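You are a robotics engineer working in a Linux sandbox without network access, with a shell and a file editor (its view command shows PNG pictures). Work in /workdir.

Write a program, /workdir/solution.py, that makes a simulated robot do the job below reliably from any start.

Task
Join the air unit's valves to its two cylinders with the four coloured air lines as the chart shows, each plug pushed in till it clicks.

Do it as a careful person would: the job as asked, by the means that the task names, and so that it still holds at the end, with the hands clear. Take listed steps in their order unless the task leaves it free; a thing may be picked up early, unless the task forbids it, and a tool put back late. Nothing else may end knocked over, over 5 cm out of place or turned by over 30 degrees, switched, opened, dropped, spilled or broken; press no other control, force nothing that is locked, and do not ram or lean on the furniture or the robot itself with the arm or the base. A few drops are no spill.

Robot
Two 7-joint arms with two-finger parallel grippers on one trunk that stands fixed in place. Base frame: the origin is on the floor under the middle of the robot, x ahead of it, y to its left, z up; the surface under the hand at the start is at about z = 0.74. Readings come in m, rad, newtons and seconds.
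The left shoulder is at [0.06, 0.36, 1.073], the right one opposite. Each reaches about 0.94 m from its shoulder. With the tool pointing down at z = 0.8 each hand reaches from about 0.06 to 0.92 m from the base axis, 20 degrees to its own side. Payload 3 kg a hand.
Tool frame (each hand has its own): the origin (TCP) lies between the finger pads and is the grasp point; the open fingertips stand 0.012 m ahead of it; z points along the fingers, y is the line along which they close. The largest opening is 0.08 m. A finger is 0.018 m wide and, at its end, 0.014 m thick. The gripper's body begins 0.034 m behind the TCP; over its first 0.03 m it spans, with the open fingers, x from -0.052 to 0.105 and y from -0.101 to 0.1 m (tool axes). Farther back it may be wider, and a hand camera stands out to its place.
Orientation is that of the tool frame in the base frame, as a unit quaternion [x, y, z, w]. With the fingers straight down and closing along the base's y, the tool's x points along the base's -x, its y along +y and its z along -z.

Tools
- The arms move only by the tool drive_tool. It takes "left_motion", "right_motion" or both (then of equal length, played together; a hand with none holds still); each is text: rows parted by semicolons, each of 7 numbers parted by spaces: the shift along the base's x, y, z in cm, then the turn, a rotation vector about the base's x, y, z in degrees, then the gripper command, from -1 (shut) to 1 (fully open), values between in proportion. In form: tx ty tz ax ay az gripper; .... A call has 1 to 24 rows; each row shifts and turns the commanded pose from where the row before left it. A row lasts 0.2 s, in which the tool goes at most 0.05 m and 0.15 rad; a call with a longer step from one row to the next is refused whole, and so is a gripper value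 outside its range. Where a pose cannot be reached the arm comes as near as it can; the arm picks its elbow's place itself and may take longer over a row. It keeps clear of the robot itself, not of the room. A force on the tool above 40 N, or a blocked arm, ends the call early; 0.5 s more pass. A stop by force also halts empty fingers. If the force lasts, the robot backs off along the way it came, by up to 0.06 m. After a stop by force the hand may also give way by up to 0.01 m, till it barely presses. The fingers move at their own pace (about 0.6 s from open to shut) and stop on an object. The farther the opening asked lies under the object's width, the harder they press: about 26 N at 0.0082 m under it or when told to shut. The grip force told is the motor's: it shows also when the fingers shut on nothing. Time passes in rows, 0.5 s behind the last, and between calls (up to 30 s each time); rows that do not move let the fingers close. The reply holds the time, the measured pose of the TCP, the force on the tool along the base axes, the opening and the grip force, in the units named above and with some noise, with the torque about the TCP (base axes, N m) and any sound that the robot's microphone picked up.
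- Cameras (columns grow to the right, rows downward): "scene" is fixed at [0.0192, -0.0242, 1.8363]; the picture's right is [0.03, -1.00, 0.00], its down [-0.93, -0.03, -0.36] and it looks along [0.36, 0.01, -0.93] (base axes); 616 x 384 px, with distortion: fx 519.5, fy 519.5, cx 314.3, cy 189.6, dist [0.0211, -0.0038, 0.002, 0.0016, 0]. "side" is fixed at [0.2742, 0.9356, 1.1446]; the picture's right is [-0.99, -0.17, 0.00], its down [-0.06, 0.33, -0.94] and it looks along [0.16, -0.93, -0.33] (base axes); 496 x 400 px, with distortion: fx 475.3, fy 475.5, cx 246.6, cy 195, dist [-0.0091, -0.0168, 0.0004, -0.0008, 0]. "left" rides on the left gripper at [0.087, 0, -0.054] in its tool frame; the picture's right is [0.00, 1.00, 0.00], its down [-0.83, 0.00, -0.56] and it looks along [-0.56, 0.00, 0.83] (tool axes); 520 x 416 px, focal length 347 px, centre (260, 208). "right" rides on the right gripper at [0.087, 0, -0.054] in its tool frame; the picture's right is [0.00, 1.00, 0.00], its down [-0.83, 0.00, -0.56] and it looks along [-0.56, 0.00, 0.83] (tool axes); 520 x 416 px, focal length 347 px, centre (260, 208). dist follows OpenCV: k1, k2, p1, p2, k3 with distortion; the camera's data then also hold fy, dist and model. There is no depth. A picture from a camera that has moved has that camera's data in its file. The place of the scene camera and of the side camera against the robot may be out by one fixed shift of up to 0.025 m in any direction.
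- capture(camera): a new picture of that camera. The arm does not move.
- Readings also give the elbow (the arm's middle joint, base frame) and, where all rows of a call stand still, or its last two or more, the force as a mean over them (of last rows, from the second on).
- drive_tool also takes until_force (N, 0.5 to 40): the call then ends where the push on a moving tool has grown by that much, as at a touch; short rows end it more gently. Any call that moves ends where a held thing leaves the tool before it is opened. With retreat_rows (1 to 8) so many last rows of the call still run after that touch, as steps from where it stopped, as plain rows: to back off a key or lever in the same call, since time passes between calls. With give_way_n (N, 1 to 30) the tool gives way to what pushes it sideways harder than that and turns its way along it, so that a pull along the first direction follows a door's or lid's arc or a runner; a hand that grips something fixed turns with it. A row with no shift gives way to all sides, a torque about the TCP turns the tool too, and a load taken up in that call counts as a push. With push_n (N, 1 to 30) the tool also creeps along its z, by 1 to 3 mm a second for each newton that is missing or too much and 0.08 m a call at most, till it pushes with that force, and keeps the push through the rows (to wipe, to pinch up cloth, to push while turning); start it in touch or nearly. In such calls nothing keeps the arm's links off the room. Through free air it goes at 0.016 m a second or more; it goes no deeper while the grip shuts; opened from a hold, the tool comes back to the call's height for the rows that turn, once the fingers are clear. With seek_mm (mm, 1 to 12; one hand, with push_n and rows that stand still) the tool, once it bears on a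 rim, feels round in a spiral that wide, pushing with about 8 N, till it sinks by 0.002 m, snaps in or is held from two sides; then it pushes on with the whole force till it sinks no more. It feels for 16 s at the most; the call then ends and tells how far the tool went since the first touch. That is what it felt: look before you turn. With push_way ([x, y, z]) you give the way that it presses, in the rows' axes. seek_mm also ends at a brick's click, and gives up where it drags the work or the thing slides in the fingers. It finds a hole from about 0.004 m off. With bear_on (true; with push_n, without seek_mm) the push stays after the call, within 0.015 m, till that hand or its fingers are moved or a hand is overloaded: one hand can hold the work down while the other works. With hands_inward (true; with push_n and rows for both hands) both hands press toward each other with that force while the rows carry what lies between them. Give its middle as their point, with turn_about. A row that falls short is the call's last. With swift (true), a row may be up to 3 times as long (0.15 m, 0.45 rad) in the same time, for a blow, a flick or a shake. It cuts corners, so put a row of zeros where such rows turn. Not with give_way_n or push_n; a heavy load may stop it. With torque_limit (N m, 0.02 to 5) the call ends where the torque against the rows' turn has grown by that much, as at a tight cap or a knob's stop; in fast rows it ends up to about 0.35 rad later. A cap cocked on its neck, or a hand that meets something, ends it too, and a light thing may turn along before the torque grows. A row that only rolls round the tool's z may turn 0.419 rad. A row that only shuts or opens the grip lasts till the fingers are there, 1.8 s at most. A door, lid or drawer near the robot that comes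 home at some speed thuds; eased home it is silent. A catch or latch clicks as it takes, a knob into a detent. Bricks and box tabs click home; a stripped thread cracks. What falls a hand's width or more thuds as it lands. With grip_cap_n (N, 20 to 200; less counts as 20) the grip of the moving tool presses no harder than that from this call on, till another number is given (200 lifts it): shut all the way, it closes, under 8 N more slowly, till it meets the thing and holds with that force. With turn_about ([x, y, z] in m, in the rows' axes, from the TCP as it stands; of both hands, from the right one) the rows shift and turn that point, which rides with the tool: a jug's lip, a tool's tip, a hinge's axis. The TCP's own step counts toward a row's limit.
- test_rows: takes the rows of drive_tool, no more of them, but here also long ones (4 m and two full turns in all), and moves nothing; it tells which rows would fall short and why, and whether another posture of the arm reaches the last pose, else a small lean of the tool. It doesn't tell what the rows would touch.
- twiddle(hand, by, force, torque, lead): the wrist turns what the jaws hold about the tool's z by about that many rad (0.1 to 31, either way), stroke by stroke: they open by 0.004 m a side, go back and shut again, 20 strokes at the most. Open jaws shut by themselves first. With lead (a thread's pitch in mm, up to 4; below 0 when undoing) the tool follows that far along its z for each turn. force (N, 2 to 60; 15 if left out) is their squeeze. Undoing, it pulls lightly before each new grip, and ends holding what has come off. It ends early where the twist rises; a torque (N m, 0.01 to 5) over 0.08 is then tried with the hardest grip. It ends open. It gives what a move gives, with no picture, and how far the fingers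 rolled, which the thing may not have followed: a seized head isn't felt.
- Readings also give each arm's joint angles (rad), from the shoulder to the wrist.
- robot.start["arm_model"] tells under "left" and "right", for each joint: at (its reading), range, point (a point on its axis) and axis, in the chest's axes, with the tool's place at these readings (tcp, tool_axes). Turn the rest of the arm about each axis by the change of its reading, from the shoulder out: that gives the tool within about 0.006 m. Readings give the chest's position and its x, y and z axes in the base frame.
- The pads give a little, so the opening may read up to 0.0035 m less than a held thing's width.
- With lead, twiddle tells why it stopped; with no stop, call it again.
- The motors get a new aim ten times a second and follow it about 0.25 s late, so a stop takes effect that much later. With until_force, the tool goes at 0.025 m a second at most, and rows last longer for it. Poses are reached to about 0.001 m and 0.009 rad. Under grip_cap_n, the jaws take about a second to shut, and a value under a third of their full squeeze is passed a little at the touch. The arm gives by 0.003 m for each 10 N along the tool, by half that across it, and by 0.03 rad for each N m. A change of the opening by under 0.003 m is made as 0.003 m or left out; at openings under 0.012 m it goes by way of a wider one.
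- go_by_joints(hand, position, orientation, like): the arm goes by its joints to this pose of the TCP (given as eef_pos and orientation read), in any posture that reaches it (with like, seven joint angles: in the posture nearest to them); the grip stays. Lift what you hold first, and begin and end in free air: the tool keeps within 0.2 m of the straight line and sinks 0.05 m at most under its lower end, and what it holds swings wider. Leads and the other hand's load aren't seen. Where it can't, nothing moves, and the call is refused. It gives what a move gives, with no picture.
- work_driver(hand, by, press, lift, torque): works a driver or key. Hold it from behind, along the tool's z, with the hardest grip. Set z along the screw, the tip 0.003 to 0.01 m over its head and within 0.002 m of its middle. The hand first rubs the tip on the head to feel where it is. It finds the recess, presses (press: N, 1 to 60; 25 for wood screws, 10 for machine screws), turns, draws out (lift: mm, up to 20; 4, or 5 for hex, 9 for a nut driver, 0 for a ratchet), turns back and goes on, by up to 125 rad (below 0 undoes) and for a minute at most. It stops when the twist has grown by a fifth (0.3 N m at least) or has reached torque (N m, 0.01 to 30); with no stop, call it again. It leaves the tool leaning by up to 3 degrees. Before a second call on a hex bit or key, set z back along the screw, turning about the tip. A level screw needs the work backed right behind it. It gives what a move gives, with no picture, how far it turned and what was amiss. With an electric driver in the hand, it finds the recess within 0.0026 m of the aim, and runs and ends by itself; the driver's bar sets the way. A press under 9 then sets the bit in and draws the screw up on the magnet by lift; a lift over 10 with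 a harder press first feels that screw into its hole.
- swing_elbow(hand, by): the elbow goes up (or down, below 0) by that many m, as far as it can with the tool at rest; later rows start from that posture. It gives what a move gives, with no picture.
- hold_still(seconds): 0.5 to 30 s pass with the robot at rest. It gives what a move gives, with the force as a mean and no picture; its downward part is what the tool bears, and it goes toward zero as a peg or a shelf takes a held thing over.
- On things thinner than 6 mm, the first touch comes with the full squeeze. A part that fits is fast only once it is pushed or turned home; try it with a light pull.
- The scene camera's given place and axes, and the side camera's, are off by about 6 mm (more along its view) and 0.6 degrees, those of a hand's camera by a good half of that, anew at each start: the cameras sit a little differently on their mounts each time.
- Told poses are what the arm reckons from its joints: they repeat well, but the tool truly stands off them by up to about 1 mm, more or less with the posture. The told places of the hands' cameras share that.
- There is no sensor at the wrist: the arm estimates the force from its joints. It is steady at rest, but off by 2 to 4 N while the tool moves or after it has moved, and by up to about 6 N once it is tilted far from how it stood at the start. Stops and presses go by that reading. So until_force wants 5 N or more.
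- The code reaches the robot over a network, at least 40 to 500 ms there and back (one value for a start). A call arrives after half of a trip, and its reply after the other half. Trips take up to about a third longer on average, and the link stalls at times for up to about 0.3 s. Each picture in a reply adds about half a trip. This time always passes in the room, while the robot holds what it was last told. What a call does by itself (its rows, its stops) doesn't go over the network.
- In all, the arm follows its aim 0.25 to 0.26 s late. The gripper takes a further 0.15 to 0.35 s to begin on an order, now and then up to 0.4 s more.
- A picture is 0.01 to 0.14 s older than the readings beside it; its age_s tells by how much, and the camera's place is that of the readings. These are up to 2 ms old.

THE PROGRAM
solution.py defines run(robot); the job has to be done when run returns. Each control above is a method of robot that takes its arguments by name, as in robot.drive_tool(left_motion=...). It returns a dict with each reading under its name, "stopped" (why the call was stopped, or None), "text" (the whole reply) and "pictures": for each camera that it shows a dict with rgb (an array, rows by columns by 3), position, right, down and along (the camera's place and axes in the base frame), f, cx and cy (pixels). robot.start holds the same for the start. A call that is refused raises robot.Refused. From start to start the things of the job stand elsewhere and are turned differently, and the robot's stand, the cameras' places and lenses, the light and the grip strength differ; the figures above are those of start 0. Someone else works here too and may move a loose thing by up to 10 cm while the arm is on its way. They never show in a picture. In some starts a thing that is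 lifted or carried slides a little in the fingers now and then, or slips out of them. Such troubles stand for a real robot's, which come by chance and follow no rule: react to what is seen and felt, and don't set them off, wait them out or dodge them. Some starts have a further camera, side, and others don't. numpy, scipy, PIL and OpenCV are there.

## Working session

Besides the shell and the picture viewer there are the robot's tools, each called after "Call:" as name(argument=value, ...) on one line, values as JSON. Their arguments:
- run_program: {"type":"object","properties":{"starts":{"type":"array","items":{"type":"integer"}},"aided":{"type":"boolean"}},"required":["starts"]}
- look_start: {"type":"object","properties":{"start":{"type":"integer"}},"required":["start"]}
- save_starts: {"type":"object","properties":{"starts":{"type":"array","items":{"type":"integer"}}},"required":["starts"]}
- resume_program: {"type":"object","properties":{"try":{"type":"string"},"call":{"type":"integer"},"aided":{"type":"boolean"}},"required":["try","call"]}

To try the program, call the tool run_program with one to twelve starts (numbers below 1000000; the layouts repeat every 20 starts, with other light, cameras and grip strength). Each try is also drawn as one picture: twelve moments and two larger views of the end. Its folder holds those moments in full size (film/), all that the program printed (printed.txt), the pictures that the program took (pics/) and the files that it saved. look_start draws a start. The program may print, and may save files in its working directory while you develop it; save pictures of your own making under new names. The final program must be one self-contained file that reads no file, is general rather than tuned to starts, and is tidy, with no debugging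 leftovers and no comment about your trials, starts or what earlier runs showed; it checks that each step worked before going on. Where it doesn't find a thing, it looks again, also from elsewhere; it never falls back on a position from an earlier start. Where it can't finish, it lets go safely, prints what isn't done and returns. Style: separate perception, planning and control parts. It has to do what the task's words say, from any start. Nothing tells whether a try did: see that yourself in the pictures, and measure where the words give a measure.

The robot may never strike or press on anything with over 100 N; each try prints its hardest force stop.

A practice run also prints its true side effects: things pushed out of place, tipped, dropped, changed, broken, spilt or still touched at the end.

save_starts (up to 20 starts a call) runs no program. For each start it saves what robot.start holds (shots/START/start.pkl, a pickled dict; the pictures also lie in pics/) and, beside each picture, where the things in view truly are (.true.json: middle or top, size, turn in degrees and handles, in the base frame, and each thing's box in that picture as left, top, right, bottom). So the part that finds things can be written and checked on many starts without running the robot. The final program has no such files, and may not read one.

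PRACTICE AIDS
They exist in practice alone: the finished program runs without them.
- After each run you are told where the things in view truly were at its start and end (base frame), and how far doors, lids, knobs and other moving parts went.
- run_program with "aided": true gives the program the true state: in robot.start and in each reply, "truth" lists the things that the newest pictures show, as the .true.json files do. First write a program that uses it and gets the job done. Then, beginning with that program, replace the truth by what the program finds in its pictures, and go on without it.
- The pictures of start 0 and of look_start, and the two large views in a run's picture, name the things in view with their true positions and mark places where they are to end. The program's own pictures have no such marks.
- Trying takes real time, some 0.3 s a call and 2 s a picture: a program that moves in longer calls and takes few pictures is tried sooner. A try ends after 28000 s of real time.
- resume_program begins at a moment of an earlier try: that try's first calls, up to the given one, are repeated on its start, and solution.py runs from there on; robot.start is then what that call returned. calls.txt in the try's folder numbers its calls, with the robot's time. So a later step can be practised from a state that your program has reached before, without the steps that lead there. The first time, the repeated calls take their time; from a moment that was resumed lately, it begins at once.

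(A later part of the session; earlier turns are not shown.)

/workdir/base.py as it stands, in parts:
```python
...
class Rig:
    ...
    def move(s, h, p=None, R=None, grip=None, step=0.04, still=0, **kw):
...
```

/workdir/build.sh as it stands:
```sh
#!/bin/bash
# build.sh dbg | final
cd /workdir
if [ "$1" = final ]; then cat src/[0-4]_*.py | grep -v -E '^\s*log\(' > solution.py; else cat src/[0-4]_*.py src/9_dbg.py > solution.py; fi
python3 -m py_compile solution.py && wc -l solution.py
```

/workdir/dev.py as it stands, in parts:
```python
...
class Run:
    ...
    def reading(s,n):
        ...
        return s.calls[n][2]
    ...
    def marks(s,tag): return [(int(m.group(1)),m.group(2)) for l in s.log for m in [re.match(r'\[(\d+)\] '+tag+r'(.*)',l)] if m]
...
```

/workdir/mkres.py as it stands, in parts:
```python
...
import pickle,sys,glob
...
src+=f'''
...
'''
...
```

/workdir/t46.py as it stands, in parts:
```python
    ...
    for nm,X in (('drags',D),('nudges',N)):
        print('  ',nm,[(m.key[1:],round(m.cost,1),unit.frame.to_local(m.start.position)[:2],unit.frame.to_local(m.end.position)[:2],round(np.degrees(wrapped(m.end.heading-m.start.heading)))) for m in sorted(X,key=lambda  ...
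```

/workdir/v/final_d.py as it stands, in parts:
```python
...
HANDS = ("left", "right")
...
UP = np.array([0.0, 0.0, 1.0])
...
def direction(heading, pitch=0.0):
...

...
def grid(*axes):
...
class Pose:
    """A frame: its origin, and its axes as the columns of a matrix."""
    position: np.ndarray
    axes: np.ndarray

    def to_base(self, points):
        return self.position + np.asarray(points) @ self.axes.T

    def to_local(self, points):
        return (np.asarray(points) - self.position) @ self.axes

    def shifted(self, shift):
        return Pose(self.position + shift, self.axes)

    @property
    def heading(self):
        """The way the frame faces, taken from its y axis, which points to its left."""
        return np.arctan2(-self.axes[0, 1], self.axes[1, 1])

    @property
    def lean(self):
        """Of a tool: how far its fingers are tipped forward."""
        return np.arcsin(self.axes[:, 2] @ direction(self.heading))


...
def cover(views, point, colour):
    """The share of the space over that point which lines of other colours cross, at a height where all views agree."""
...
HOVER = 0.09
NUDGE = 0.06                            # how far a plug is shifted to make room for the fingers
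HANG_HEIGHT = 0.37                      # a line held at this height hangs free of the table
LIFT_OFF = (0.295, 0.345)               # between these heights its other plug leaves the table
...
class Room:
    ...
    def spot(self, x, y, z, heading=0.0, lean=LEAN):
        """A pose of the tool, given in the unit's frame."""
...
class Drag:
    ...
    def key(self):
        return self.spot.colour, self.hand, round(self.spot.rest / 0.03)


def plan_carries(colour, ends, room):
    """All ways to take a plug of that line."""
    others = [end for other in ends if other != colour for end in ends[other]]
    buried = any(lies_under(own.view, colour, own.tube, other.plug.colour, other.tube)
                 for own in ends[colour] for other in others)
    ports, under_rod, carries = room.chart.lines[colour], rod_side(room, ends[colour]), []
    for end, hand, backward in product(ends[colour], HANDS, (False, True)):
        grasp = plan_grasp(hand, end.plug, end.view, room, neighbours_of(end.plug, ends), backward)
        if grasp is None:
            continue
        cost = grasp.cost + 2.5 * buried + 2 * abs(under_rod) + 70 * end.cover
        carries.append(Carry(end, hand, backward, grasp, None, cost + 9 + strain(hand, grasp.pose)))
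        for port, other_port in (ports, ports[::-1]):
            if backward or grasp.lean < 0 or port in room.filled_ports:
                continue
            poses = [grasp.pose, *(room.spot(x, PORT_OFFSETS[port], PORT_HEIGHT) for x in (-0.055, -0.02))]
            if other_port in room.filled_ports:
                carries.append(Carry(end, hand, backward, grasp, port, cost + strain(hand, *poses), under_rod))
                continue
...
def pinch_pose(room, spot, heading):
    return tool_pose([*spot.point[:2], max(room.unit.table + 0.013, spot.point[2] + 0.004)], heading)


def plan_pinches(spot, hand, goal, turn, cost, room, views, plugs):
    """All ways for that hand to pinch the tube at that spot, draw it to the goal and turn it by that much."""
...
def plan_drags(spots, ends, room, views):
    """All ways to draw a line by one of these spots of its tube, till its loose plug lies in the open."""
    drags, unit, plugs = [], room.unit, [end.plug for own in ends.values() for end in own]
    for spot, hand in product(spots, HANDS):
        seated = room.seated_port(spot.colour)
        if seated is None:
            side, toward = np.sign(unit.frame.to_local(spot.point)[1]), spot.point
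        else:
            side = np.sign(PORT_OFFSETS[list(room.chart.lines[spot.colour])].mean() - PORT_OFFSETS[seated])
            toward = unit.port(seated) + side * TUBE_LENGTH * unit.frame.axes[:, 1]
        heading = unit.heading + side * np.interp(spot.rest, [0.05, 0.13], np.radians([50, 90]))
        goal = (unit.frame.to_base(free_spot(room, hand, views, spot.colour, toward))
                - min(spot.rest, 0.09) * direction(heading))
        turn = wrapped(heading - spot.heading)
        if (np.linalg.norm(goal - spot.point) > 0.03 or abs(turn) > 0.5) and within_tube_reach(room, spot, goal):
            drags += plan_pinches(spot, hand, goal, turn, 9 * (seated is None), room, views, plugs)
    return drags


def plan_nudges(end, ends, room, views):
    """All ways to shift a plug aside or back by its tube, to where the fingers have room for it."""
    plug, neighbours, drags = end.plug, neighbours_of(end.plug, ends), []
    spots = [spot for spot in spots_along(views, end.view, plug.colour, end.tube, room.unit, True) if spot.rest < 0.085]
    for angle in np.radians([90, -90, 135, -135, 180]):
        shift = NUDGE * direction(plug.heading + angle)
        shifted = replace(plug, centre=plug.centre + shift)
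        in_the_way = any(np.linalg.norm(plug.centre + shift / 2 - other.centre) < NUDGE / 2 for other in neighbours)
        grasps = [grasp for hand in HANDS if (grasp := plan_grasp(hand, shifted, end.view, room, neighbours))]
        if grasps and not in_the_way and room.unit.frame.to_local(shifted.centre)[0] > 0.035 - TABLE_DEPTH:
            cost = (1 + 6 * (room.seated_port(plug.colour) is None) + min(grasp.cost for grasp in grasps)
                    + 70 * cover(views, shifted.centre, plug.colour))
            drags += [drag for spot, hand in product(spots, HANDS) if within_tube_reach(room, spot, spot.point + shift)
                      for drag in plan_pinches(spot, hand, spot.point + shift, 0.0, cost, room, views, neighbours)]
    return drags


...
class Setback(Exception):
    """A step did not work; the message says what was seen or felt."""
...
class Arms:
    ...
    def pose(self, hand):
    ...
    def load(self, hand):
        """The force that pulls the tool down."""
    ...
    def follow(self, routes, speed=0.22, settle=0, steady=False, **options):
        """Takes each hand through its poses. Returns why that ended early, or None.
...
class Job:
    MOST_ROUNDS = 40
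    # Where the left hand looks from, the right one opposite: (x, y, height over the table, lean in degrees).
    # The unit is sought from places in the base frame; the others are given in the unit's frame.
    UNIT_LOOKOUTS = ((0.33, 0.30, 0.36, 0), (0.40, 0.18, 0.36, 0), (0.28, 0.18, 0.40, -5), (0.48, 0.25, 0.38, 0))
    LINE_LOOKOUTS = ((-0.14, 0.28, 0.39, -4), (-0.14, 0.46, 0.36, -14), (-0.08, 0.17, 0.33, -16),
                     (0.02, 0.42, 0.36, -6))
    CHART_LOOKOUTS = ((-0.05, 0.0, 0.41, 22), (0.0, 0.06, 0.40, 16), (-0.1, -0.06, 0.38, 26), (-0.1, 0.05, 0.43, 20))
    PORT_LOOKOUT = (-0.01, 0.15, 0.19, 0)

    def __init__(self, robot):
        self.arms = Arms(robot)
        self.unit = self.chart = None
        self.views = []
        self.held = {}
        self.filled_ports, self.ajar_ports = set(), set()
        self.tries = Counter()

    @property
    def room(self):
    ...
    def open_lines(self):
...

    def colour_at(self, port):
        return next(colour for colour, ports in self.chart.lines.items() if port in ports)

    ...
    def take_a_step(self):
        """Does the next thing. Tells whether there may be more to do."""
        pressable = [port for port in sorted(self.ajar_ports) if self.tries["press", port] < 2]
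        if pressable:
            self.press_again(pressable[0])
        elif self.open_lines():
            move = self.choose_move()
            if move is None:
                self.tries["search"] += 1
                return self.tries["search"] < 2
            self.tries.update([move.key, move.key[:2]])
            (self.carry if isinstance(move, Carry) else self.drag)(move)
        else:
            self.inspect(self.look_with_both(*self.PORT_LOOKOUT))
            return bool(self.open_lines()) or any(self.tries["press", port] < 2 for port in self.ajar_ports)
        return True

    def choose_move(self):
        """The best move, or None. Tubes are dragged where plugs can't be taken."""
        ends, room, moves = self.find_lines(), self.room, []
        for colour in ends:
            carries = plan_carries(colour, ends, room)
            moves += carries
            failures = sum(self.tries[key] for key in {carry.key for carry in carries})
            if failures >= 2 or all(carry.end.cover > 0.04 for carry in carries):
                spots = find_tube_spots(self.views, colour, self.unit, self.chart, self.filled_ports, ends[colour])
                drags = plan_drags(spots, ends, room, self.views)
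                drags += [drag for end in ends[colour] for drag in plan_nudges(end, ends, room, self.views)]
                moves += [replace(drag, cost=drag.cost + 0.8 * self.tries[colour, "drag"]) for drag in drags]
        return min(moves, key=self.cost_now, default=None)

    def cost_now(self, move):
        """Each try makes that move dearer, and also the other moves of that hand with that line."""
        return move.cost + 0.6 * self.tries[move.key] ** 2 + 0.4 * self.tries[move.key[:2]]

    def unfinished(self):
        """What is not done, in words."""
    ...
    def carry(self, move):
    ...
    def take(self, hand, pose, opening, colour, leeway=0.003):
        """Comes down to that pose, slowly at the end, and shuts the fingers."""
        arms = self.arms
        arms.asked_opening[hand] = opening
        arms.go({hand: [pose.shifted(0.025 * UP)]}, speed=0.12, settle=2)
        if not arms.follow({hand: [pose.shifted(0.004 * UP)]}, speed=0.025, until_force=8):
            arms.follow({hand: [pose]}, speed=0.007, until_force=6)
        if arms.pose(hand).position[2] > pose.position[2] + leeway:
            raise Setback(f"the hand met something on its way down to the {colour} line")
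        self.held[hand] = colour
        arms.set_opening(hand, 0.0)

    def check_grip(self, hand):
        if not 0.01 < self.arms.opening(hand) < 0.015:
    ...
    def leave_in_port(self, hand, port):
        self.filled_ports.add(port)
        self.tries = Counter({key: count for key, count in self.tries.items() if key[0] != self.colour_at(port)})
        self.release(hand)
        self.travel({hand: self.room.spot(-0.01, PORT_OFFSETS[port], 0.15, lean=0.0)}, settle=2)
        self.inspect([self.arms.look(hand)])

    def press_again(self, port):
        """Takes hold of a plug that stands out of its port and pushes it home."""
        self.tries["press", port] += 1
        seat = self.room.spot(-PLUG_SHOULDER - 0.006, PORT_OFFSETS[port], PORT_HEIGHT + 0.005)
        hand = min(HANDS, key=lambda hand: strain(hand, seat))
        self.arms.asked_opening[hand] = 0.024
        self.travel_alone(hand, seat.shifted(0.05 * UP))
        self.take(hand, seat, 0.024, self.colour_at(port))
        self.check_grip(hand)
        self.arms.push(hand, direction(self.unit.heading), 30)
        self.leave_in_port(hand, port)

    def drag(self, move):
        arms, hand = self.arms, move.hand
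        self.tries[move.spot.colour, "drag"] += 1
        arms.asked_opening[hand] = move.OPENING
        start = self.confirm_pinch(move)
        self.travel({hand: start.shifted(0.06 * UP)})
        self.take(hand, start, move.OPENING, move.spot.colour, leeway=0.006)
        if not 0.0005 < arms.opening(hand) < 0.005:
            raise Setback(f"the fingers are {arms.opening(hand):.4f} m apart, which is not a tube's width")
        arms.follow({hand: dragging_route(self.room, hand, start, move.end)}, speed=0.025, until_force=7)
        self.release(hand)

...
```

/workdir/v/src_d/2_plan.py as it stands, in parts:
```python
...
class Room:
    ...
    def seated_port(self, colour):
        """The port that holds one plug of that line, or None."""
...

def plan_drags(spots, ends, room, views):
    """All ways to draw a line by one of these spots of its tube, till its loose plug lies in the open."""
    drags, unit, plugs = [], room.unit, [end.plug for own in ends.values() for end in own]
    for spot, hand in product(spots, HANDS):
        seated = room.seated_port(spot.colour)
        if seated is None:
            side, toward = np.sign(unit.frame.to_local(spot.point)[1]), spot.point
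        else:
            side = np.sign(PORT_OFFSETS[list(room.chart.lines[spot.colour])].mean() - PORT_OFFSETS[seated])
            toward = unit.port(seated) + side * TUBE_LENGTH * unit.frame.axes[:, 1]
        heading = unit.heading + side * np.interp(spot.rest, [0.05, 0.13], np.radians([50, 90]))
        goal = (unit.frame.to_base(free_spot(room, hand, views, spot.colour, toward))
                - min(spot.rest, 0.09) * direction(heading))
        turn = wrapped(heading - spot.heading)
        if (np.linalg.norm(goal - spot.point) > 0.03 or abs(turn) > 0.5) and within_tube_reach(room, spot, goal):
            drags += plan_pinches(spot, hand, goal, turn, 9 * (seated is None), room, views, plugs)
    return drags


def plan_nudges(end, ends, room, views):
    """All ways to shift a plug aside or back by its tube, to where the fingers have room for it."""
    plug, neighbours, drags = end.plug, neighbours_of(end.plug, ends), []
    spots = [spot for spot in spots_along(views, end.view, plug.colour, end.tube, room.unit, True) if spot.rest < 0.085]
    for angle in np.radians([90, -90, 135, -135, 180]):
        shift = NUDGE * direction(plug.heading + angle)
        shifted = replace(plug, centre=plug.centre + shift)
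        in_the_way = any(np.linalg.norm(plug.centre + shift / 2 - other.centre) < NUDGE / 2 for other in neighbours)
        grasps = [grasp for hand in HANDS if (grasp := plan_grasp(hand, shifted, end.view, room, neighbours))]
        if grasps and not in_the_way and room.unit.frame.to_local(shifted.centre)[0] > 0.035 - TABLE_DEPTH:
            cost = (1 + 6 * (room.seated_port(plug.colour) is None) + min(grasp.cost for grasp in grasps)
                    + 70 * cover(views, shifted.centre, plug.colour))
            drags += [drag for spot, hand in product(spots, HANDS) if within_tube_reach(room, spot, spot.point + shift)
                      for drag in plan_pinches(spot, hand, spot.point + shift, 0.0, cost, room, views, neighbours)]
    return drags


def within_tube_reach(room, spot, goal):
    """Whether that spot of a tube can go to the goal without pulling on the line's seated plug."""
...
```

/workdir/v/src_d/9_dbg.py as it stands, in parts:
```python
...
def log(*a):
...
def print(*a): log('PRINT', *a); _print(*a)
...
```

View /workdir/v/b.png

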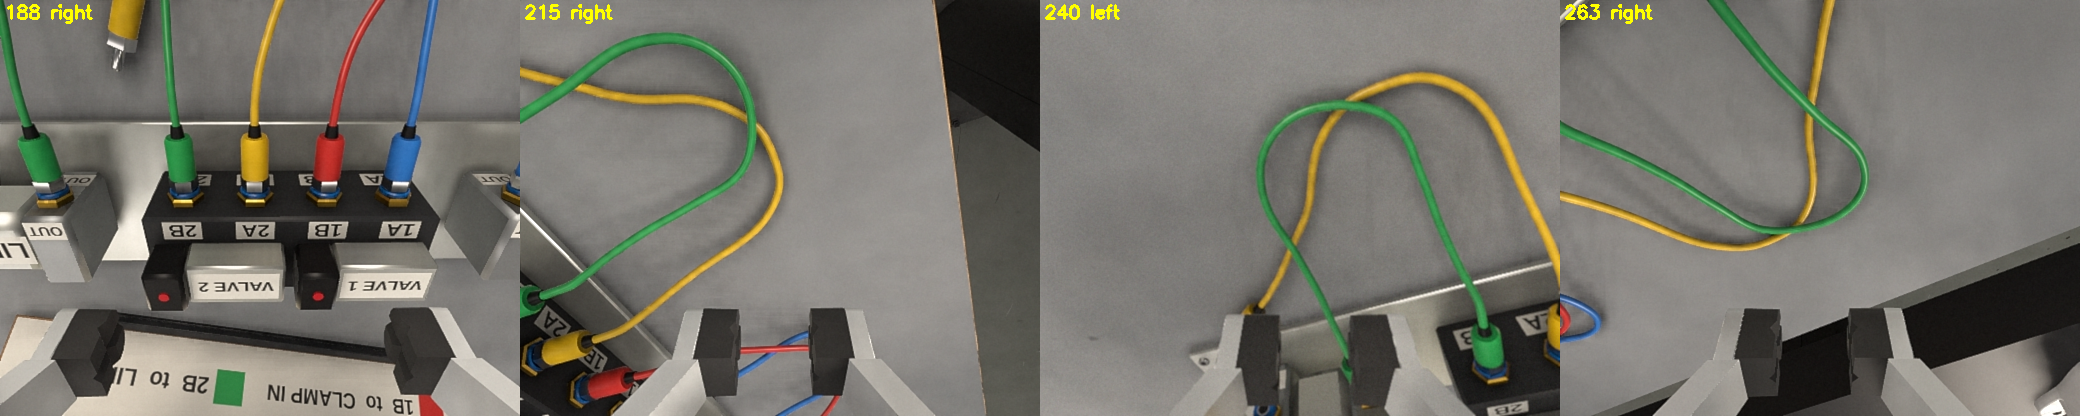

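```bash
cd /workdir && cat > t47.py <<'E'
from dev import *
rows=[]
for d in sorted(glob.glob('runs/0[3-5]*')):
    if not os.path.exists(d+'/log.txt'): continue
    try: R=Run(d)
    except Exception as e: continue
    for n,t in R.marks('pinch'):
        name,k,o=R.calls[n]; h=[h for h in HANDS if h+'_motion' in k][0]; p=R.calls[n-1][2]
        rows.append((round((p[h+'_eef_pos'][2]-0.752)*1000,1),round((p[h+'_eef_pos'][2]-R.unit.table-0.012)*1000,1),o[h+'_opening'],round(p[h+'_contact_force'][2]),'T' if p['stopped'] else '-', 'F40' if '40 N' in (o['stopped'] or '')+(p['stopped'] or '') else '',d[5:]))
for r in sorted(rows): print(*r)
E
python3 t47.py | awk '{printf "%s | ", $0} NR%3==0{print ""}'; cat stress.py
```

```text
-0.1 0.8 0.0028 1 -  055_start718 | 0.1 0.7 0.0024 -2 T  044_start417 | 0.2 0.8 0.0024 3 -  044_start417 | 
0.3 0.8 0.0027 0 T  048_start449 | 0.3 1.2 0.0027 4 -  043_start412 | 0.3 1.2 0.0028 2 -  055_start718 | 
0.4 0.6 0.0023 0 -  042_start405 | 0.4 1.0 0.0027 -3 -  044_start417 | 0.4 1.3 0.0028 1 -  055_start718 | 
0.5 0.7 0.0027 -1 -  042_start402 | 0.5 0.7 0.003 3 -  048_start443 | 0.5 1.0 0.0023 -1 T  055_start713 | 
0.5 1.1 0.0021 -1 -  044_start417 | 0.5 1.1 0.0027 0 -  044_start417 | 0.5 1.4 0.0028 0 -  055_start718 | 
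0.5 1.4 0.0028 0 -  055_start718 | 0.6 0.8 0.0029 1 -  048_start443 | 0.6 0.8 0.003 0 -  042_start402 | 
0.6 0.9 0.0027 1 -  044_start421 | 0.6 1.2 0.0026 2 -  048_start444 | 0.6 1.2 0.0029 2 -  048_start444 | 
0.6 1.5 0.0023 0 -  043_start412 | 0.6 1.5 0.0024 1 T F40 055_start718 | 0.6 1.5 0.0028 1 -  055_start718 | 
0.6 1.5 0.0028 2 - F40 055_start718 | 0.6 1.5 0.0032 0 -  055_start718 | 0.6 1.5 0.0129 22 - F40 055_start718 | 
0.7 0.8 0.0025 0 -  044_start431 | 0.7 0.9 0.0024 4 -  043_start414 | 0.7 1.2 0.0027 2 -  048_start449 | 
0.8 0.5 0.002 0 -  048_start446 | 0.8 0.9 0.0029 -1 -  055_start745 | 0.8 1.0 0.0027 0 -  042_start402 | 
0.8 1.2 0.0021 1 -  043_start413 | 0.8 1.7 0.0028 1 -  055_start718 | 0.8 1.7 0.0028 2 -  055_start718 | 
0.8 1.7 0.0028 4 -  055_start718 | 0.9 1.1 0.0026 2 -  043_start414 | 0.9 1.1 0.0027 -1 -  042_start402 | 
0.9 1.1 0.0032 0 -  048_start443 | 0.9 1.5 0.0024 0 -  044_start417 | 0.9 1.5 0.0024 1 -  044_start417 | 
0.9 1.5 0.0026 0 -  048_start444 | 1.0 1.0 0.002 -1 -  044_start416 | 1.0 1.1 0.0026 0 -  048_start447 | 
1.0 1.1 0.0026 2 -  048_start442 | 1.0 1.2 0.0024 0 -  042_start402 | 1.0 1.2 0.003 2 -  048_start443 | 
1.0 1.4 0.0027 0 -  051_start432 | 1.0 1.6 0.0027 0 -  044_start417 | 1.1 0.5 0.0019 0 -  042_start411 | 
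1.1 1.2 0.0021 3 -  048_start442 | 1.1 1.2 0.0026 0 -  048_start447 | 1.1 1.6 0.0026 1 -  055_start713 | 
1.3 0.7 0.0022 1 -  042_start411 | 1.3 1.4 0.0027 1 -  043_start408 | 1.4 2.3 0.0028 1 -  055_start718 | 
1.6 1.5 0.0026 -1 -  044_start429 | 1.6 1.5 0.0029 0 -  044_start429 | 3.2 3.8 0.003 2 T  043_start407 | 
4.2 4.3 0.0027 2 T  043_start408 | 4.2 4.7 0.0 2 T  055_start713 | 4.2 5.1 0.0023 5 T  043_start412 | 
4.4 4.9 0.0 0 T  055_start713 | 4.4 4.9 0.0 3 T  055_start713 | 5.2 5.6 0.0 1 T  032_start12348 | 
6.0 6.1 0.0021 0 -  044_start431 | 6.7 6.8 0.0023 0 -  044_start431 | 10.8 10.9 0.0023 0 -  044_start431 | 
11.4 11.4 0.0022 0 -  048_start452 | 13.6 14.5 0.0027 3 -  043_start412 | 13.7 14.1 0.0026 0 -  041_start12348 | 
14.1 14.2 0.0023 1 -  044_start431 | 15.4 15.5 0.0021 -1 -  044_start431 | 16.8 16.9 0.0028 1 -  044_start431 | 
17.1 17.2 0.0023 1 -  044_start431 | 17.2 17.3 0.0023 1 -  044_start431 | 21.7 21.8 0.0028 1 -  044_start431 | 
31.8 31.9 0.0 1 -  044_start431 | 64.0 64.4 0.0027 1 -  045_start432 | 
_drive = Arms.drive
_rng = None
_drops = [0]
def _sdrive(self, steps, **o):
    global _rng
    if _rng is None: _rng = np.random.default_rng(int(abs(self.robot.start['left_eef_pos'][0] * 1e4 + self.robot.start['pictures']['left']['rgb'].sum())) % 100000)
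    j = _R[-1]
    for hand in j.held:
        if hand in steps and not o and self.opening(hand) > 0.01 and len(steps[hand]) > 6 and _drops[0] < 3 and _rng.random() < 0.16:
            k = int(_rng.integers(3, len(steps[hand])))
            _drive(self, {h: s[:k] for h, s in steps.items()})
            _drops[0] += 1
            log('PRINT FORCED DROP', j.held[hand], j.unit.frame.to_local(self.pose(hand).position).round(3))
            self.asked_opening[hand] = 0.022; _drive(self, {hand: [np.zeros(6)] * 4})
            self.asked_opening[hand] = 0.0; _drive(self, {hand: [np.zeros(6)] * 3})
            return 'forced drop'
    return _drive(self, steps, **o)
Arms.drive = _sdrive
```

```bash
cd /workdir && python3 - <<'E'
import re
def sub(f,a,b):
    s=open(f).read(); assert s.count(a)==1,(f,a,s.count(a)); open(f,'w').write(s.replace(a,b))
P='src/2_plan.py'; J='src/4_job.py'
sub(P,"NUDGE = 0.06                            # how far a plug is shifted to make room for the fingers",
      "NUDGE = 0.06                            # how far a plug is shifted to make room for the fingers\n"
      "LONG_NUDGE = 0.1                        # and how far to get it out of another line's loop")
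sub(P,"""    @property
    def key(self):
        return self.end.plug.colour, self.hand, self.backward, self.port
""","""    @property
    def key(self):
        return self.end.plug.colour, self.hand, self.backward, self.port

    @property
    def place(self):
        return self.end.plug.centre
""")
sub(P,"""        return self.spot.colour, self.hand, round(self.spot.rest / 0.03)

""","""        return self.spot.colour, self.hand, round(self.spot.rest / 0.03)

    @property
    def place(self):
        return self.spot.point


def repeats(move, earlier):
    \"\"\"Those of the earlier moves that were this one, begun at the same place.\"\"\"
    return [other for other in earlier if other.key == move.key and np.linalg.norm(other.place - move.place) < 0.025]


def cost_after(move, earlier):
    \"\"\"Each try makes the moves of that hand with that line dearer: the same move more, from the same place most.\"\"\"
    alike = [other for other in earlier if other.key[:2] == move.key[:2]]
    same = [other for other in alike if other.key == move.key]
    drags = [other for other in earlier if other.key[0] == move.key[0] and isinstance(other, Drag)]
    return (move.cost + 0.4 * (len(alike) + len(same)) + 0.5 * len(repeats(move, same)) ** 2
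            + 0.8 * len(drags) * isinstance(move, Drag))

""")
sub(P,"room.unit.table + 0.013, spot","room.unit.table + 0.0135, spot")
sub(P,"""            drags += plan_pinches(spot, hand, goal, turn, 9 * (seated is None), room, views, plugs)
""","""            cost = 9 * (seated is None)
            if seated is not None and ends[spot.colour]:
                to_plug = Rotation.from_rotvec(turn * UP).apply(ends[spot.colour][0].plug.centre - spot.point)
                cost += 70 * cover(views, goal + to_plug, spot.colour)
            drags += plan_pinches(spot, hand, goal, turn, cost, room, views, plugs)
""")
sub(P,"""    for angle in np.radians([90, -90, 135, -135, 180]):
        shift = NUDGE * direction(plug.heading + angle)
""","""    before_unit = room.unit.frame.to_local(plug.centre)[0] < 0
    for angle, way in grid(np.radians([90, -90, 135, -135, 180]), [NUDGE, LONG_NUDGE] if before_unit else [NUDGE]):
        shift = way * direction(plug.heading + angle)
""")
sub(P,"other.centre) < NUDGE / 2 for","other.centre) < way / 2 for")
sub(P,"""+ min(grasp.cost for grasp in grasps)
                    + 70 * cover(views, shifted.centre, plug.colour))""","""+ min(grasp.cost for grasp in grasps)
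                    + 5 * (way - NUDGE) + 70 * cover(views, shifted.centre, plug.colour))""")

sub(J,"MOST_ROUNDS = 40","MOST_ROUNDS = 60")
sub(J,"        self.tries = Counter()\n","        self.earlier_moves = []\n        self.presses = Counter()\n        self.empty_searches = 0\n")
sub(J,"""        pressable = [port for port in sorted(self.ajar_ports) if self.tries["press", port] < 2]
        if pressable:
            self.press_again(pressable[0])
""","""        if self.pressable_ports():
            self.press_again(self.pressable_ports()[0])
""")
sub(J,"""    def colour_at(self, port):""","""    def pressable_ports(self):
        return [port for port in sorted(self.ajar_ports) if self.presses[port] < 2]

    def colour_at(self, port):""")
sub(J,"""                self.tries["search"] += 1
                return self.tries["search"] < 2
            self.tries.update([move.key, move.key[:2]])
""","""                self.empty_searches += 1
                return self.empty_searches < 2
            self.earlier_moves.append(move)
""")
sub(J,"""bool(self.open_lines()) or any(self.tries["press", port] < 2 for port in self.ajar_ports)""","bool(self.open_lines() or self.pressable_ports())")
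sub(J,"""            failures = sum(self.tries[key] for key in {carry.key for carry in carries})
            if failures >= 2 or""","""            failures = {id(move) for carry in carries for move in repeats(carry, self.earlier_moves)}
            if len(failures) >= 2 or""")
sub(J,"""                drags = plan_drags(spots, ends, room, self.views)
                drags += [drag for end in ends[colour] for drag in plan_nudges(end, ends, room, self.views)]
                moves += [replace(drag, cost=drag.cost + 0.8 * self.tries[colour, "drag"]) for drag in drags]
        log('moves', [(*m.key, round(float(m.cost), 1)) for m in sorted(moves, key=self.cost_now)[:4]])
        return min(moves, key=self.cost_now, default=None)

    def cost_now(self, move):
        \"\"\"Each try makes that move dearer, and also the other moves of that hand with that line.\"\"\"
        return move.cost + 0.6 * self.tries[move.key] ** 2 + 0.4 * self.tries[move.key[:2]]
""","""                moves += plan_drags(spots, ends, room, self.views)
                moves += [drag for end in ends[colour] for drag in plan_nudges(end, ends, room, self.views)]
        log('moves', [(*m.key, round(float(m.cost), 1), round(float(cost_after(m, self.earlier_moves)), 1)) for m in sorted(moves, key=lambda move: cost_after(move, self.earlier_moves))[:4]])
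        return min(moves, key=lambda move: cost_after(move, self.earlier_moves), default=None)
""")
sub(J,"""        self.tries = Counter({key: count for key, count in self.tries.items() if key[0] != self.colour_at(port)})
""","""        self.earlier_moves = [move for move in self.earlier_moves if move.key[0] != self.colour_at(port)]
""")
sub(J,"""        self.tries["press", port] += 1
""","""        self.presses[port] += 1
""")
sub(J,"""        self.tries[move.spot.colour, "drag"] += 1
""","")
sub(J,"""            raise Setback(f"the hand met something on its way down to the {colour} line")
""","""            raise Setback(f"the hand met something on its way down to the {colour} line")
        if arms.reading["stopped"] or abs(arms.load(hand)) > 7:
            # Fingers that bear on something jam as they shut.
            arms.follow({hand: [arms.pose(hand).shifted(0.0007 * UP)]}, settle=1)
""")
E
grep -n "tries" src/*.py; ./build.sh dbg && cp v/final_d.py solution.py; sed -i 's/print(.   carries.*$/print("   carry",[(c.key[1:],round(float(c.cost),1)) for c in sorted(C,key=lambda c:c.cost)[:1]])/; s/round(m.cost,1)/round(float(m.cost),1)/; s/\[:2\]\])$/[:1]])/' t46.py; time python3 t46.py
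```

```text
1714 solution.py
unit [ 0.442 -0.061  0.739]
143 [-0.14   0.083  0.007] -47 cover 0.094 42
   carry [(('left', False, 3), 9.4)]
   drags [(('right', 3), 2.0, array([-0.166,  0.16 ]), array([-0.195,  0.074]), 29)]
   nudges [(('left', 3), 3.5, array([-0.167,  0.154]), array([-0.227,  0.156]), 0)]
165 [-0.113  0.073  0.007] -28 cover 0.093 42
   carry [(('right', False, 3), 7.3)]
   drags [(('right', 3), 2.9, array([-0.169,  0.149]), array([-0.161,  0.241]), 8)]
   nudges [(('right', 3), 5.8, array([-0.163,  0.129]), array([-0.192,  0.225]), 0)]
185 [-0.114  0.121  0.007] -30 cover 0.086 42
   carry [(('right', False, 3), 9.2)]
   drags [(('left', 3), 1.8, array([-0.164,  0.187]), array([-0.165,  0.074]), 13)]
   nudges [(('left', 3), 2.9, array([-0.161,  0.181]), array([-0.131,  0.232]), 0)]
205 [-0.105  0.064  0.007] -30 cover 0.094 42
   carry [(('right', False, 3), 8.8)]
   drags [(('right', 3), 4.4, array([-0.163,  0.14 ]), array([-0.161,  0.241]), 8)]
   nudges [(('left', 3), 6.5, array([-0.156,  0.121]), array([-0.186,  0.069]), 0)]
278 [-0.105  0.064  0.007] -29 cover 0.101 42
   carry [(('right', False, 3), 9.2)]
   drags [(('right', 3), 4.5, array([-0.163,  0.14 ]), array([-0.161,  0.241]), 8)]
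   nudges [(('left', 3), 6.7, array([-0.156,  0.121]), array([-0.185,  0.069]), 0)]
300 [-0.111  0.119  0.007] -28 cover 0.085 42
   carry [(('right', False, 3), 8.5)]
   drags [(('left', 3), 1.9, array([-0.159,  0.178]), array([-0.164,  0.079]), 5)]
   nudges [(('left', 3), 2.9, array([-0.159,  0.178]), array([-0.131,  0.231]), 0)]
320 [-0.105  0.06   0.007] -26 cover 0.1 42
   carry [(('right', False, 3), 9.4)]
   drags [(('left', 5), 4.2, array([-0.163,  0.202]), array([-0.13 ,  0.246]), 34)]
   nudges [(('left', 3), 5.8, array([-0.156,  0.116]), array([-0.183,  0.062]), 0)]
341 [-0.109  0.113  0.007] -30 cover 0.075 42
   carry [(('right', False, 3), 8.4)]
   drags [(('left', 3), 1.8, array([-0.16 ,  0.179]), array([-0.195,  0.074]), 9)]
   nudges [(('left', 3), 3.0, array([-0.157,  0.172]), array([-0.207,  0.086]), 0)]
363 [-0.137  0.072  0.007] -37 cover 0.101 42
   carry [(('left', False, 3), 10.3)]
   drags [(('right', 3), 2.1, array([-0.18 ,  0.142]), array([-0.165,  0.224]), 13)]
   nudges [(('right', 3), 4.3, array([-0.179,  0.135]), array([-0.192,  0.235]), 0)]
385 [-0.12   0.112  0.007] -29 cover 0.078 42
   carry [(('right', False, 3), 9.0)]
   drags [(('left', 2), 1.8, array([-0.166,  0.164]), array([-0.195,  0.057]), 16)]
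   nudges [(('right', 3), 3.6, array([-0.168,  0.171]), array([-0.195,  0.267]), 0)]
408 [-0.155  0.073  0.007] -45 cover 0.085 42
   carry [(('left', False, 3), 7.4)]
   drags [(('left', 2), 1.5, array([-0.188,  0.136]), array([-0.165,  0.207]), 26)]
   nudges [(('left', 2), 2.9, array([-0.185,  0.114]), array([-0.227,  0.072]), 0)]
real	0m27.106s
user	0m27.111s
sys	0m0.074s
```

```bash
cd /workdir && python3 - <<'E'
def sub(f,a,b):
    s=open(f).read(); assert s.count(a)==1,(f,a,s.count(a)); open(f,'w').write(s.replace(a,b))
P='src/2_plan.py'
sub(P,"""            cost = 9 * (seated is None)
            if seated is not None and ends[spot.colour]:
                to_plug = Rotation.from_rotvec(turn * UP).apply(ends[spot.colour][0].plug.centre - spot.point)
                cost += 70 * cover(views, goal + to_plug, spot.colour)
            drags += plan_pinches(spot, hand, goal, turn, cost, room, views, plugs)
""","""            cost = 9 if seated is None else sum(cover_cost(end.plug, spot, goal, turn, views) for end in ends[spot.colour])
            drags += plan_pinches(spot, hand, goal, turn, cost, room, views, plugs)
""".replace("""cost = 9 if seated is None else sum(cover_cost(end.plug, spot, goal, turn, views) for end in ends[spot.colour])""",
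"""covers = [cover_after(end.plug, spot, goal, turn, views) for end in ends[spot.colour]]
            cost = 9 if seated is None else 70 * max(covers, default=0.0)"""))
sub(P,"""def plan_drags(spots, ends, room, views):""","""def cover_after(plug, spot, goal, turn, views):
    \"\"\"How far other lines will cover the plug after that drag. The more tube lies between, the more it lags.\"\"\"
    rigid = goal + Rotation.from_rotvec(turn * UP).apply(plug.centre - spot.point)
    share = np.interp(spot.rest, [0.035, 0.075], [1.0, 0.55])
    return cover(views, plug.centre + share * (rigid - plug.centre) * [1, 1, 0], plug.colour)


def plan_drags(spots, ends, room, views):""")
sub(P,"""            cost = (1 + 6 * (room.seated_port(plug.colour) is None) + min(grasp.cost for grasp in grasps)
                    + 5 * (way - NUDGE) + 70 * cover(views, shifted.centre, plug.colour))
            drags += [drag for spot, hand in product(spots, HANDS) if within_tube_reach(room, spot, spot.point + shift)
                      for drag in plan_pinches(spot, hand, spot.point + shift, 0.0, cost, room, views, neighbours)]
""","""            cost = 0.7 + 5 * way + 6 * (room.seated_port(plug.colour) is None) + min(grasp.cost for grasp in grasps)
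            for spot, hand in product(spots, HANDS):
                goal = spot.point + shift
                if within_tube_reach(room, spot, goal):
                    covered = 70 * cover_after(plug, spot, goal, 0.0, views)
                    drags += plan_pinches(spot, hand, goal, 0.0, cost + covered, room, views, neighbours)
""")
E
time python3 t46.py; python3 mkres.py runs/053_start718 0,1,2,5,6; awk 'length>120' src/[0-4]*.py | grep -v "^\s*log("
```

```text
unit [ 0.442 -0.061  0.739]
143 [-0.14   0.083  0.007] -47 cover 0.094 42
   carry [(('left', False, 3), 9.4)]
   drags [(('right', 2), 4.4, array([-0.167,  0.132]), array([-0.191,  0.043]), 38)]
   nudges [(('left', 2), 5.0, array([-0.167,  0.126]), array([-0.227,  0.128]), 0)]
165 [-0.113  0.073  0.007] -28 cover 0.093 42
   carry [(('right', False, 3), 7.3)]
   drags [(('left', 5), 8.0, array([-0.175,  0.184]), array([-0.13 ,  0.246]), 0)]
   nudges [(('left', 3), 10.9, array([-0.163,  0.129]), array([-0.135,  0.182]), 0)]
185 [-0.114  0.121  0.007] -30 cover 0.086 42
   carry [(('right', False, 3), 9.2)]
   drags [(('left', 2), 3.5, array([-0.155,  0.161]), array([-0.161,  0.043]), 20)]
   nudges [(('left', 3), 4.5, array([-0.161,  0.181]), array([-0.111,  0.267]), 0)]
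205 [-0.105  0.064  0.007] -30 cover 0.094 42
   carry [(('right', False, 3), 8.8)]
   drags [(('left', 5), 5.8, array([-0.171,  0.175]), array([-0.13 ,  0.246]), -6)]
   nudges [(('left', 1), 8.7, array([-0.136,  0.084]), array([-0.167,  0.032]), 0)]
278 [-0.105  0.064  0.007] -29 cover 0.101 42
   carry [(('right', False, 3), 9.2)]
   drags [(('left', 5), 5.8, array([-0.171,  0.175]), array([-0.13 ,  0.246]), -8)]
   nudges [(('left', 1), 8.9, array([-0.137,  0.084]), array([-0.166,  0.032]), 0)]
300 [-0.111  0.119  0.007] -28 cover 0.085 42
   carry [(('right', False, 3), 8.5)]
   drags [(('left', 2), 3.8, array([-0.153,  0.158]), array([-0.161,  0.043]), 20)]
   nudges [(('left', 3), 4.5, array([-0.159,  0.178]), array([-0.112,  0.266]), 0)]
320 [-0.105  0.06   0.007] -26 cover 0.1 42
   carry [(('right', False, 3), 9.4)]
   drags [(('left', 5), 5.4, array([-0.171,  0.17 ]), array([-0.13 ,  0.246]), -6)]
   nudges [(('left', 1), 9.4, array([-0.138,  0.079]), array([-0.232,  0.047]), 0)]
341 [-0.109  0.113  0.007] -30 cover 0.075 42
   carry [(('right', False, 3), 8.4)]
   drags [(('left', 2), 3.7, array([-0.151,  0.152]), array([-0.191,  0.043]), 20)]
   nudges [(('right', 2), 4.9, array([-0.153,  0.159]), array([-0.178,  0.255]), 0)]
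363 [-0.137  0.072  0.007] -37 cover 0.101 42
   carry [(('left', False, 3), 10.3)]
   drags [(('left', 1), 6.3, array([-0.169,  0.102]), array([-0.152,  0.182]), 14)]
   nudges [(('left', 2), 4.7, array([-0.172,  0.108]), array([-0.232,  0.1  ]), 0)]
385 [-0.12   0.112  0.007] -29 cover 0.078 42
   carry [(('right', False, 3), 9.0)]
   drags [(('left', 2), 3.6, array([-0.162,  0.151]), array([-0.191,  0.043]), 22)]
   nudges [(('right', 2), 4.5, array([-0.164,  0.157]), array([-0.192,  0.253]), 0)]
408 [-0.155  0.073  0.007] -45 cover 0.085 42
   carry [(('left', False, 3), 7.4)]
   drags [(('left', 1), 3.1, array([-0.182,  0.108]), array([-0.152,  0.182]), 22)]
   nudges [(('left', 2), 2.9, array([-0.185,  0.114]), array([-0.227,  0.072]), 0)]
real	0m30.432s
user	0m29.968s
sys	0m0.148s
```

Call:
resume_program(try="053_start718", call=141)

```text
start 718: the program ran to its end; ended at 630 s after 151 calls; force stops 0; side effects: none; picture: runs/056_start718/film.png
truly, at the start (base frame, m): blue air line middle [0.493, -0.343, 0.743]; blue tube plug middle [0.592, -0.333, 0.747], turned -103.0 degrees; blue tube plug middle [0.583, -0.375, 0.747], turned -103.0 degrees; red air line middle [0.536, 0.229, 0.745]; red tube plug middle [0.612, 0.227, 0.747], turned -77.0 degrees; red tube plug middle [0.622, 0.184, 0.747], turned -77.0 degrees; yellow air line middle [0.459, 0.326, 0.743]; yellow tube plug middle [0.554, 0.302, 0.747], turned -117.0 degrees; yellow tube plug middle [0.534, 0.263, 0.747], turned -117.0 degrees; green air line middle [0.431, -0.409, 0.743]; green tube plug middle [0.528, -0.419, 0.747], turned -109.0 degrees; green tube plug middle [0.514, -0.461, 0.747], turned -109.0 degrees; air line chart middle [0.745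, -0.098, 0.875], turned -82.0 degrees
truly, at the end (base frame, m): blue air line middle [0.341, 0.024, 0.76]; blue tube plug middle [0.431, 0.068, 0.782], turned -90.0 degrees; blue tube plug middle [0.431, -0.003, 0.782], turned -90.0 degrees; red air line middle [0.353, 0.063, 0.764]; red tube plug middle [0.431, 0.136, 0.782], turned -90.0 degrees; red tube plug middle [0.431, -0.041, 0.782], turned -90.0 degrees; yellow air line middle [0.347, -0.167, 0.765]; yellow tube plug middle [0.431, -0.079, 0.781], turned -90.0 degrees; yellow tube plug middle [0.431, -0.256, 0.782], turned -91.0 degrees; green air line middle [0.34, -0.154, 0.76]; green tube plug middle [0.431, -0.117, 0.782], turned -90.0 degrees; green tube plug middle [0.431, -0.188, 0.782], turned -90.0 degrees
Setback: the red plug has slid between the fingers
All four lines are joined as the chart shows.
```

```bash
cd /workdir && cut -c1-230 runs/056_start718/log.txt | grep -v "\] gap\|heard: snap\|\] touch\|\] pushed\|\] spot"; python3 mkres.py runs/055_start713 0,1,2,3,4,5,6; grep -n "gap\|ends" runs/055_start713/log.txt | sed -n 12,16p
```

```text
[3] ends {'red': [(-0.14, 0.083, -46)], 'yellow': [(0.081, 0.321, -30), (0.102, 0.365, -27)]}
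[3] moves [('red', 'right', 1, 4.4, 4.4), ('yellow', 'left', False, 4, 4.4, 4.4), ('red', 'right', 2, 4.6, 4.6), ('yellow', 'left', False, 4, 4.8, 4.8)]
[12] down True [ 0.4 -0.3  3.9]
[14] pinch red [-0.162  0.119  0.013] 104 [-0.182  0.032  0.016] 130 rest 0.034 opening 0.0032
[26] ends {'red': [(-0.143, 0.015, -54)], 'yellow': [(0.08, 0.321, -30), (0.102, 0.365, -27)]}
[26] moves [('red', 'left', False, 3, 1.2, 1.2), ('red', 'right', False, 3, 2.6, 3.0), ('yellow', 'left', False, 4, 4.4, 4.4), ('yellow', 'left', False, 4, 4.8, 4.8)]
[28] grasp red moved [1.4 2.6] pitch 0 skew 0 lean 6 open 0.021 cost 0.15 clear 0.0086 room inf cover 0.0
[31] down False [ 0.1  0.5 -0.3]
[34] held (array([ 5.6, -0. ,  4. ]), 15.0)
[34] PRINT Setback: the red plug has slid between the fingers
[52] ends {'red': [(-0.126, 0.144, -16)], 'yellow': [(0.08, 0.321, -30), (0.102, 0.365, -28)]}
[52] moves [('red', 'left', 2, 1.4, 2.6), ('red', 'left', 2, 1.6, 2.8), ('red', 'right', 2, 1.9, 3.1), ('red', 'right', 2, 2.0, 3.2)]
[60] down False [ 0.4  0.  -0.3]
[61] pinch red [-0.171  0.19   0.013] -90 [-0.165  0.207  0.016] -56 rest 0.062 opening 0.0032
[71] ends {'red': [(-0.106, 0.164, -7)], 'yellow': [(0.081, 0.32, -29), (0.102, 0.365, -27)]}
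[71] moves [('red', 'right', False, 3, 0.9, 1.3), ('red', 'left', False, 3, 0.9, 2.1), ('yellow', 'left', False, 4, 4.4, 4.4), ('yellow', 'left', False, 4, 4.8, 4.8)]
[74] grasp red moved [ 1.8 -0.8] pitch 0 skew 0 lean 6 open 0.026 cost 0.0 clear 0.0212 room 0.2058 cover 0.0
[77] down False [-0.  -0.8 -0.2]
[80] held (array([0.3, 0. , 0.4]), 0.5)
[95] ends {'yellow': [(0.08, 0.321, -30), (0.102, 0.365, -27)]}
[95] moves [('yellow', 'left', False, 4, 4.4, 4.4), ('yellow', 'left', False, 4, 4.8, 4.8), ('yellow', 'left', False, 7, 4.9, 4.9), ('yellow', 'left', False, 4, 5.3, 5.3)]
[97] grasp yellow moved [3.1 1.7] pitch 0 skew 0 lean 6 open 0.026 cost 0.0 clear 0.041 room 0.0137 cover 0.0
[100] down False [0.3 0.6 0. ]
[109] held (array([-0.5,  0. , -0.9]), -0.5)
[124] ends {'yellow': [(-0.123, -0.189, -67)]}
[124] moves [('yellow', 'left', False, 7, 1.7, 1.7), ('yellow', 'right', False, 7, 3.3, 3.3), ('yellow', 'left', False, None, 10.6, 10.6), ('yellow', 'right', True, None, 11.3, 11.3)]
[127] grasp yellow moved [1.2 4.8] pitch 0 skew -24 lean 6 open 0.035 cost 0.42 clear 0.0135 room inf cover 0.0
[130] down False [ 0.6  0.5 -0.6]
[133] held (array([-0.1,  0. , -0.3]), 0.5)
[151] PRINT All four lines are joined as the chart shows.
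42:[113] ends {'red': [(-0.018, 0.384, 20), (-0.034, 0.425, 20)], 'yellow': [(0.123, 0.263, 0), (0.123, 0.307, 1)]}
50:[137] gap 1 [1.1]
51:[137] gap 2 [1.]
52:[137] gap 3 [0.9]
53:[137] gap 5 [1.2]
```

Call:
resume_program(try="055_start713", call=188, aided=true)

```text
start 713: the program ran to its end; ended at 529 s after 48 calls; force stops 0; side effects: none; picture: runs/057_start713/film.png
truly, at the start (base frame, m): blue air line middle [0.329, -0.346, 0.743]; blue tube plug middle [0.427, -0.344, 0.747], turned -102.0 degrees; blue tube plug middle [0.417, -0.387, 0.747], turned -102.0 degrees; red air line middle [0.384, 0.263, 0.743]; red tube plug middle [0.466, 0.317, 0.747], turned -70.0 degrees; red tube plug middle [0.481, 0.275, 0.747], turned -70.0 degrees; yellow air line middle [0.526, 0.173, 0.743]; yellow tube plug middle [0.621, 0.196, 0.747], turned -89.0 degrees; yellow tube plug middle [0.621, 0.152, 0.747], turned -89.0 degrees; green air line middle [0.526, -0.518, 0.743]; green tube plug middle [0.622, -0.5, 0.747], turned -93.0 degrees; green tube plug middle [0.619, -0.544, 0.747], turned -93.0 degrees; air line chart middle [0.756, -0.143, 0.875], turned -103.0 degrees
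truly, at the end (base frame, m): blue air line middle [0.391, -0.016, 0.76]; blue tube plug middle [0.481, 0.018, 0.782], turned -90.0 degrees; blue tube plug middle [0.481, -0.053, 0.782], turned -90.0 degrees; red air line middle [0.397, -0.004, 0.765]; red tube plug middle [0.481, 0.086, 0.782], turned -90.0 degrees; red tube plug middle [0.481, -0.091, 0.782], turned -90.0 degrees; yellow air line middle [0.398, -0.222, 0.766]; yellow tube plug middle [0.481, -0.129, 0.782], turned -90.0 degrees; yellow tube plug middle [0.481, -0.306, 0.782], turned -90.0 degrees; green air line middle [0.391, -0.202, 0.76]; green tube plug middle [0.481, -0.167, 0.782], turned -90.0 degrees; green tube plug middle [0.481, -0.238, 0.782], turned -90.0 degrees
All four lines are joined as the chart shows.
```

```bash
cd /workdir && ./build.sh dbg && cat stress.py >> solution.py
```

```text
1721 solution.py
```

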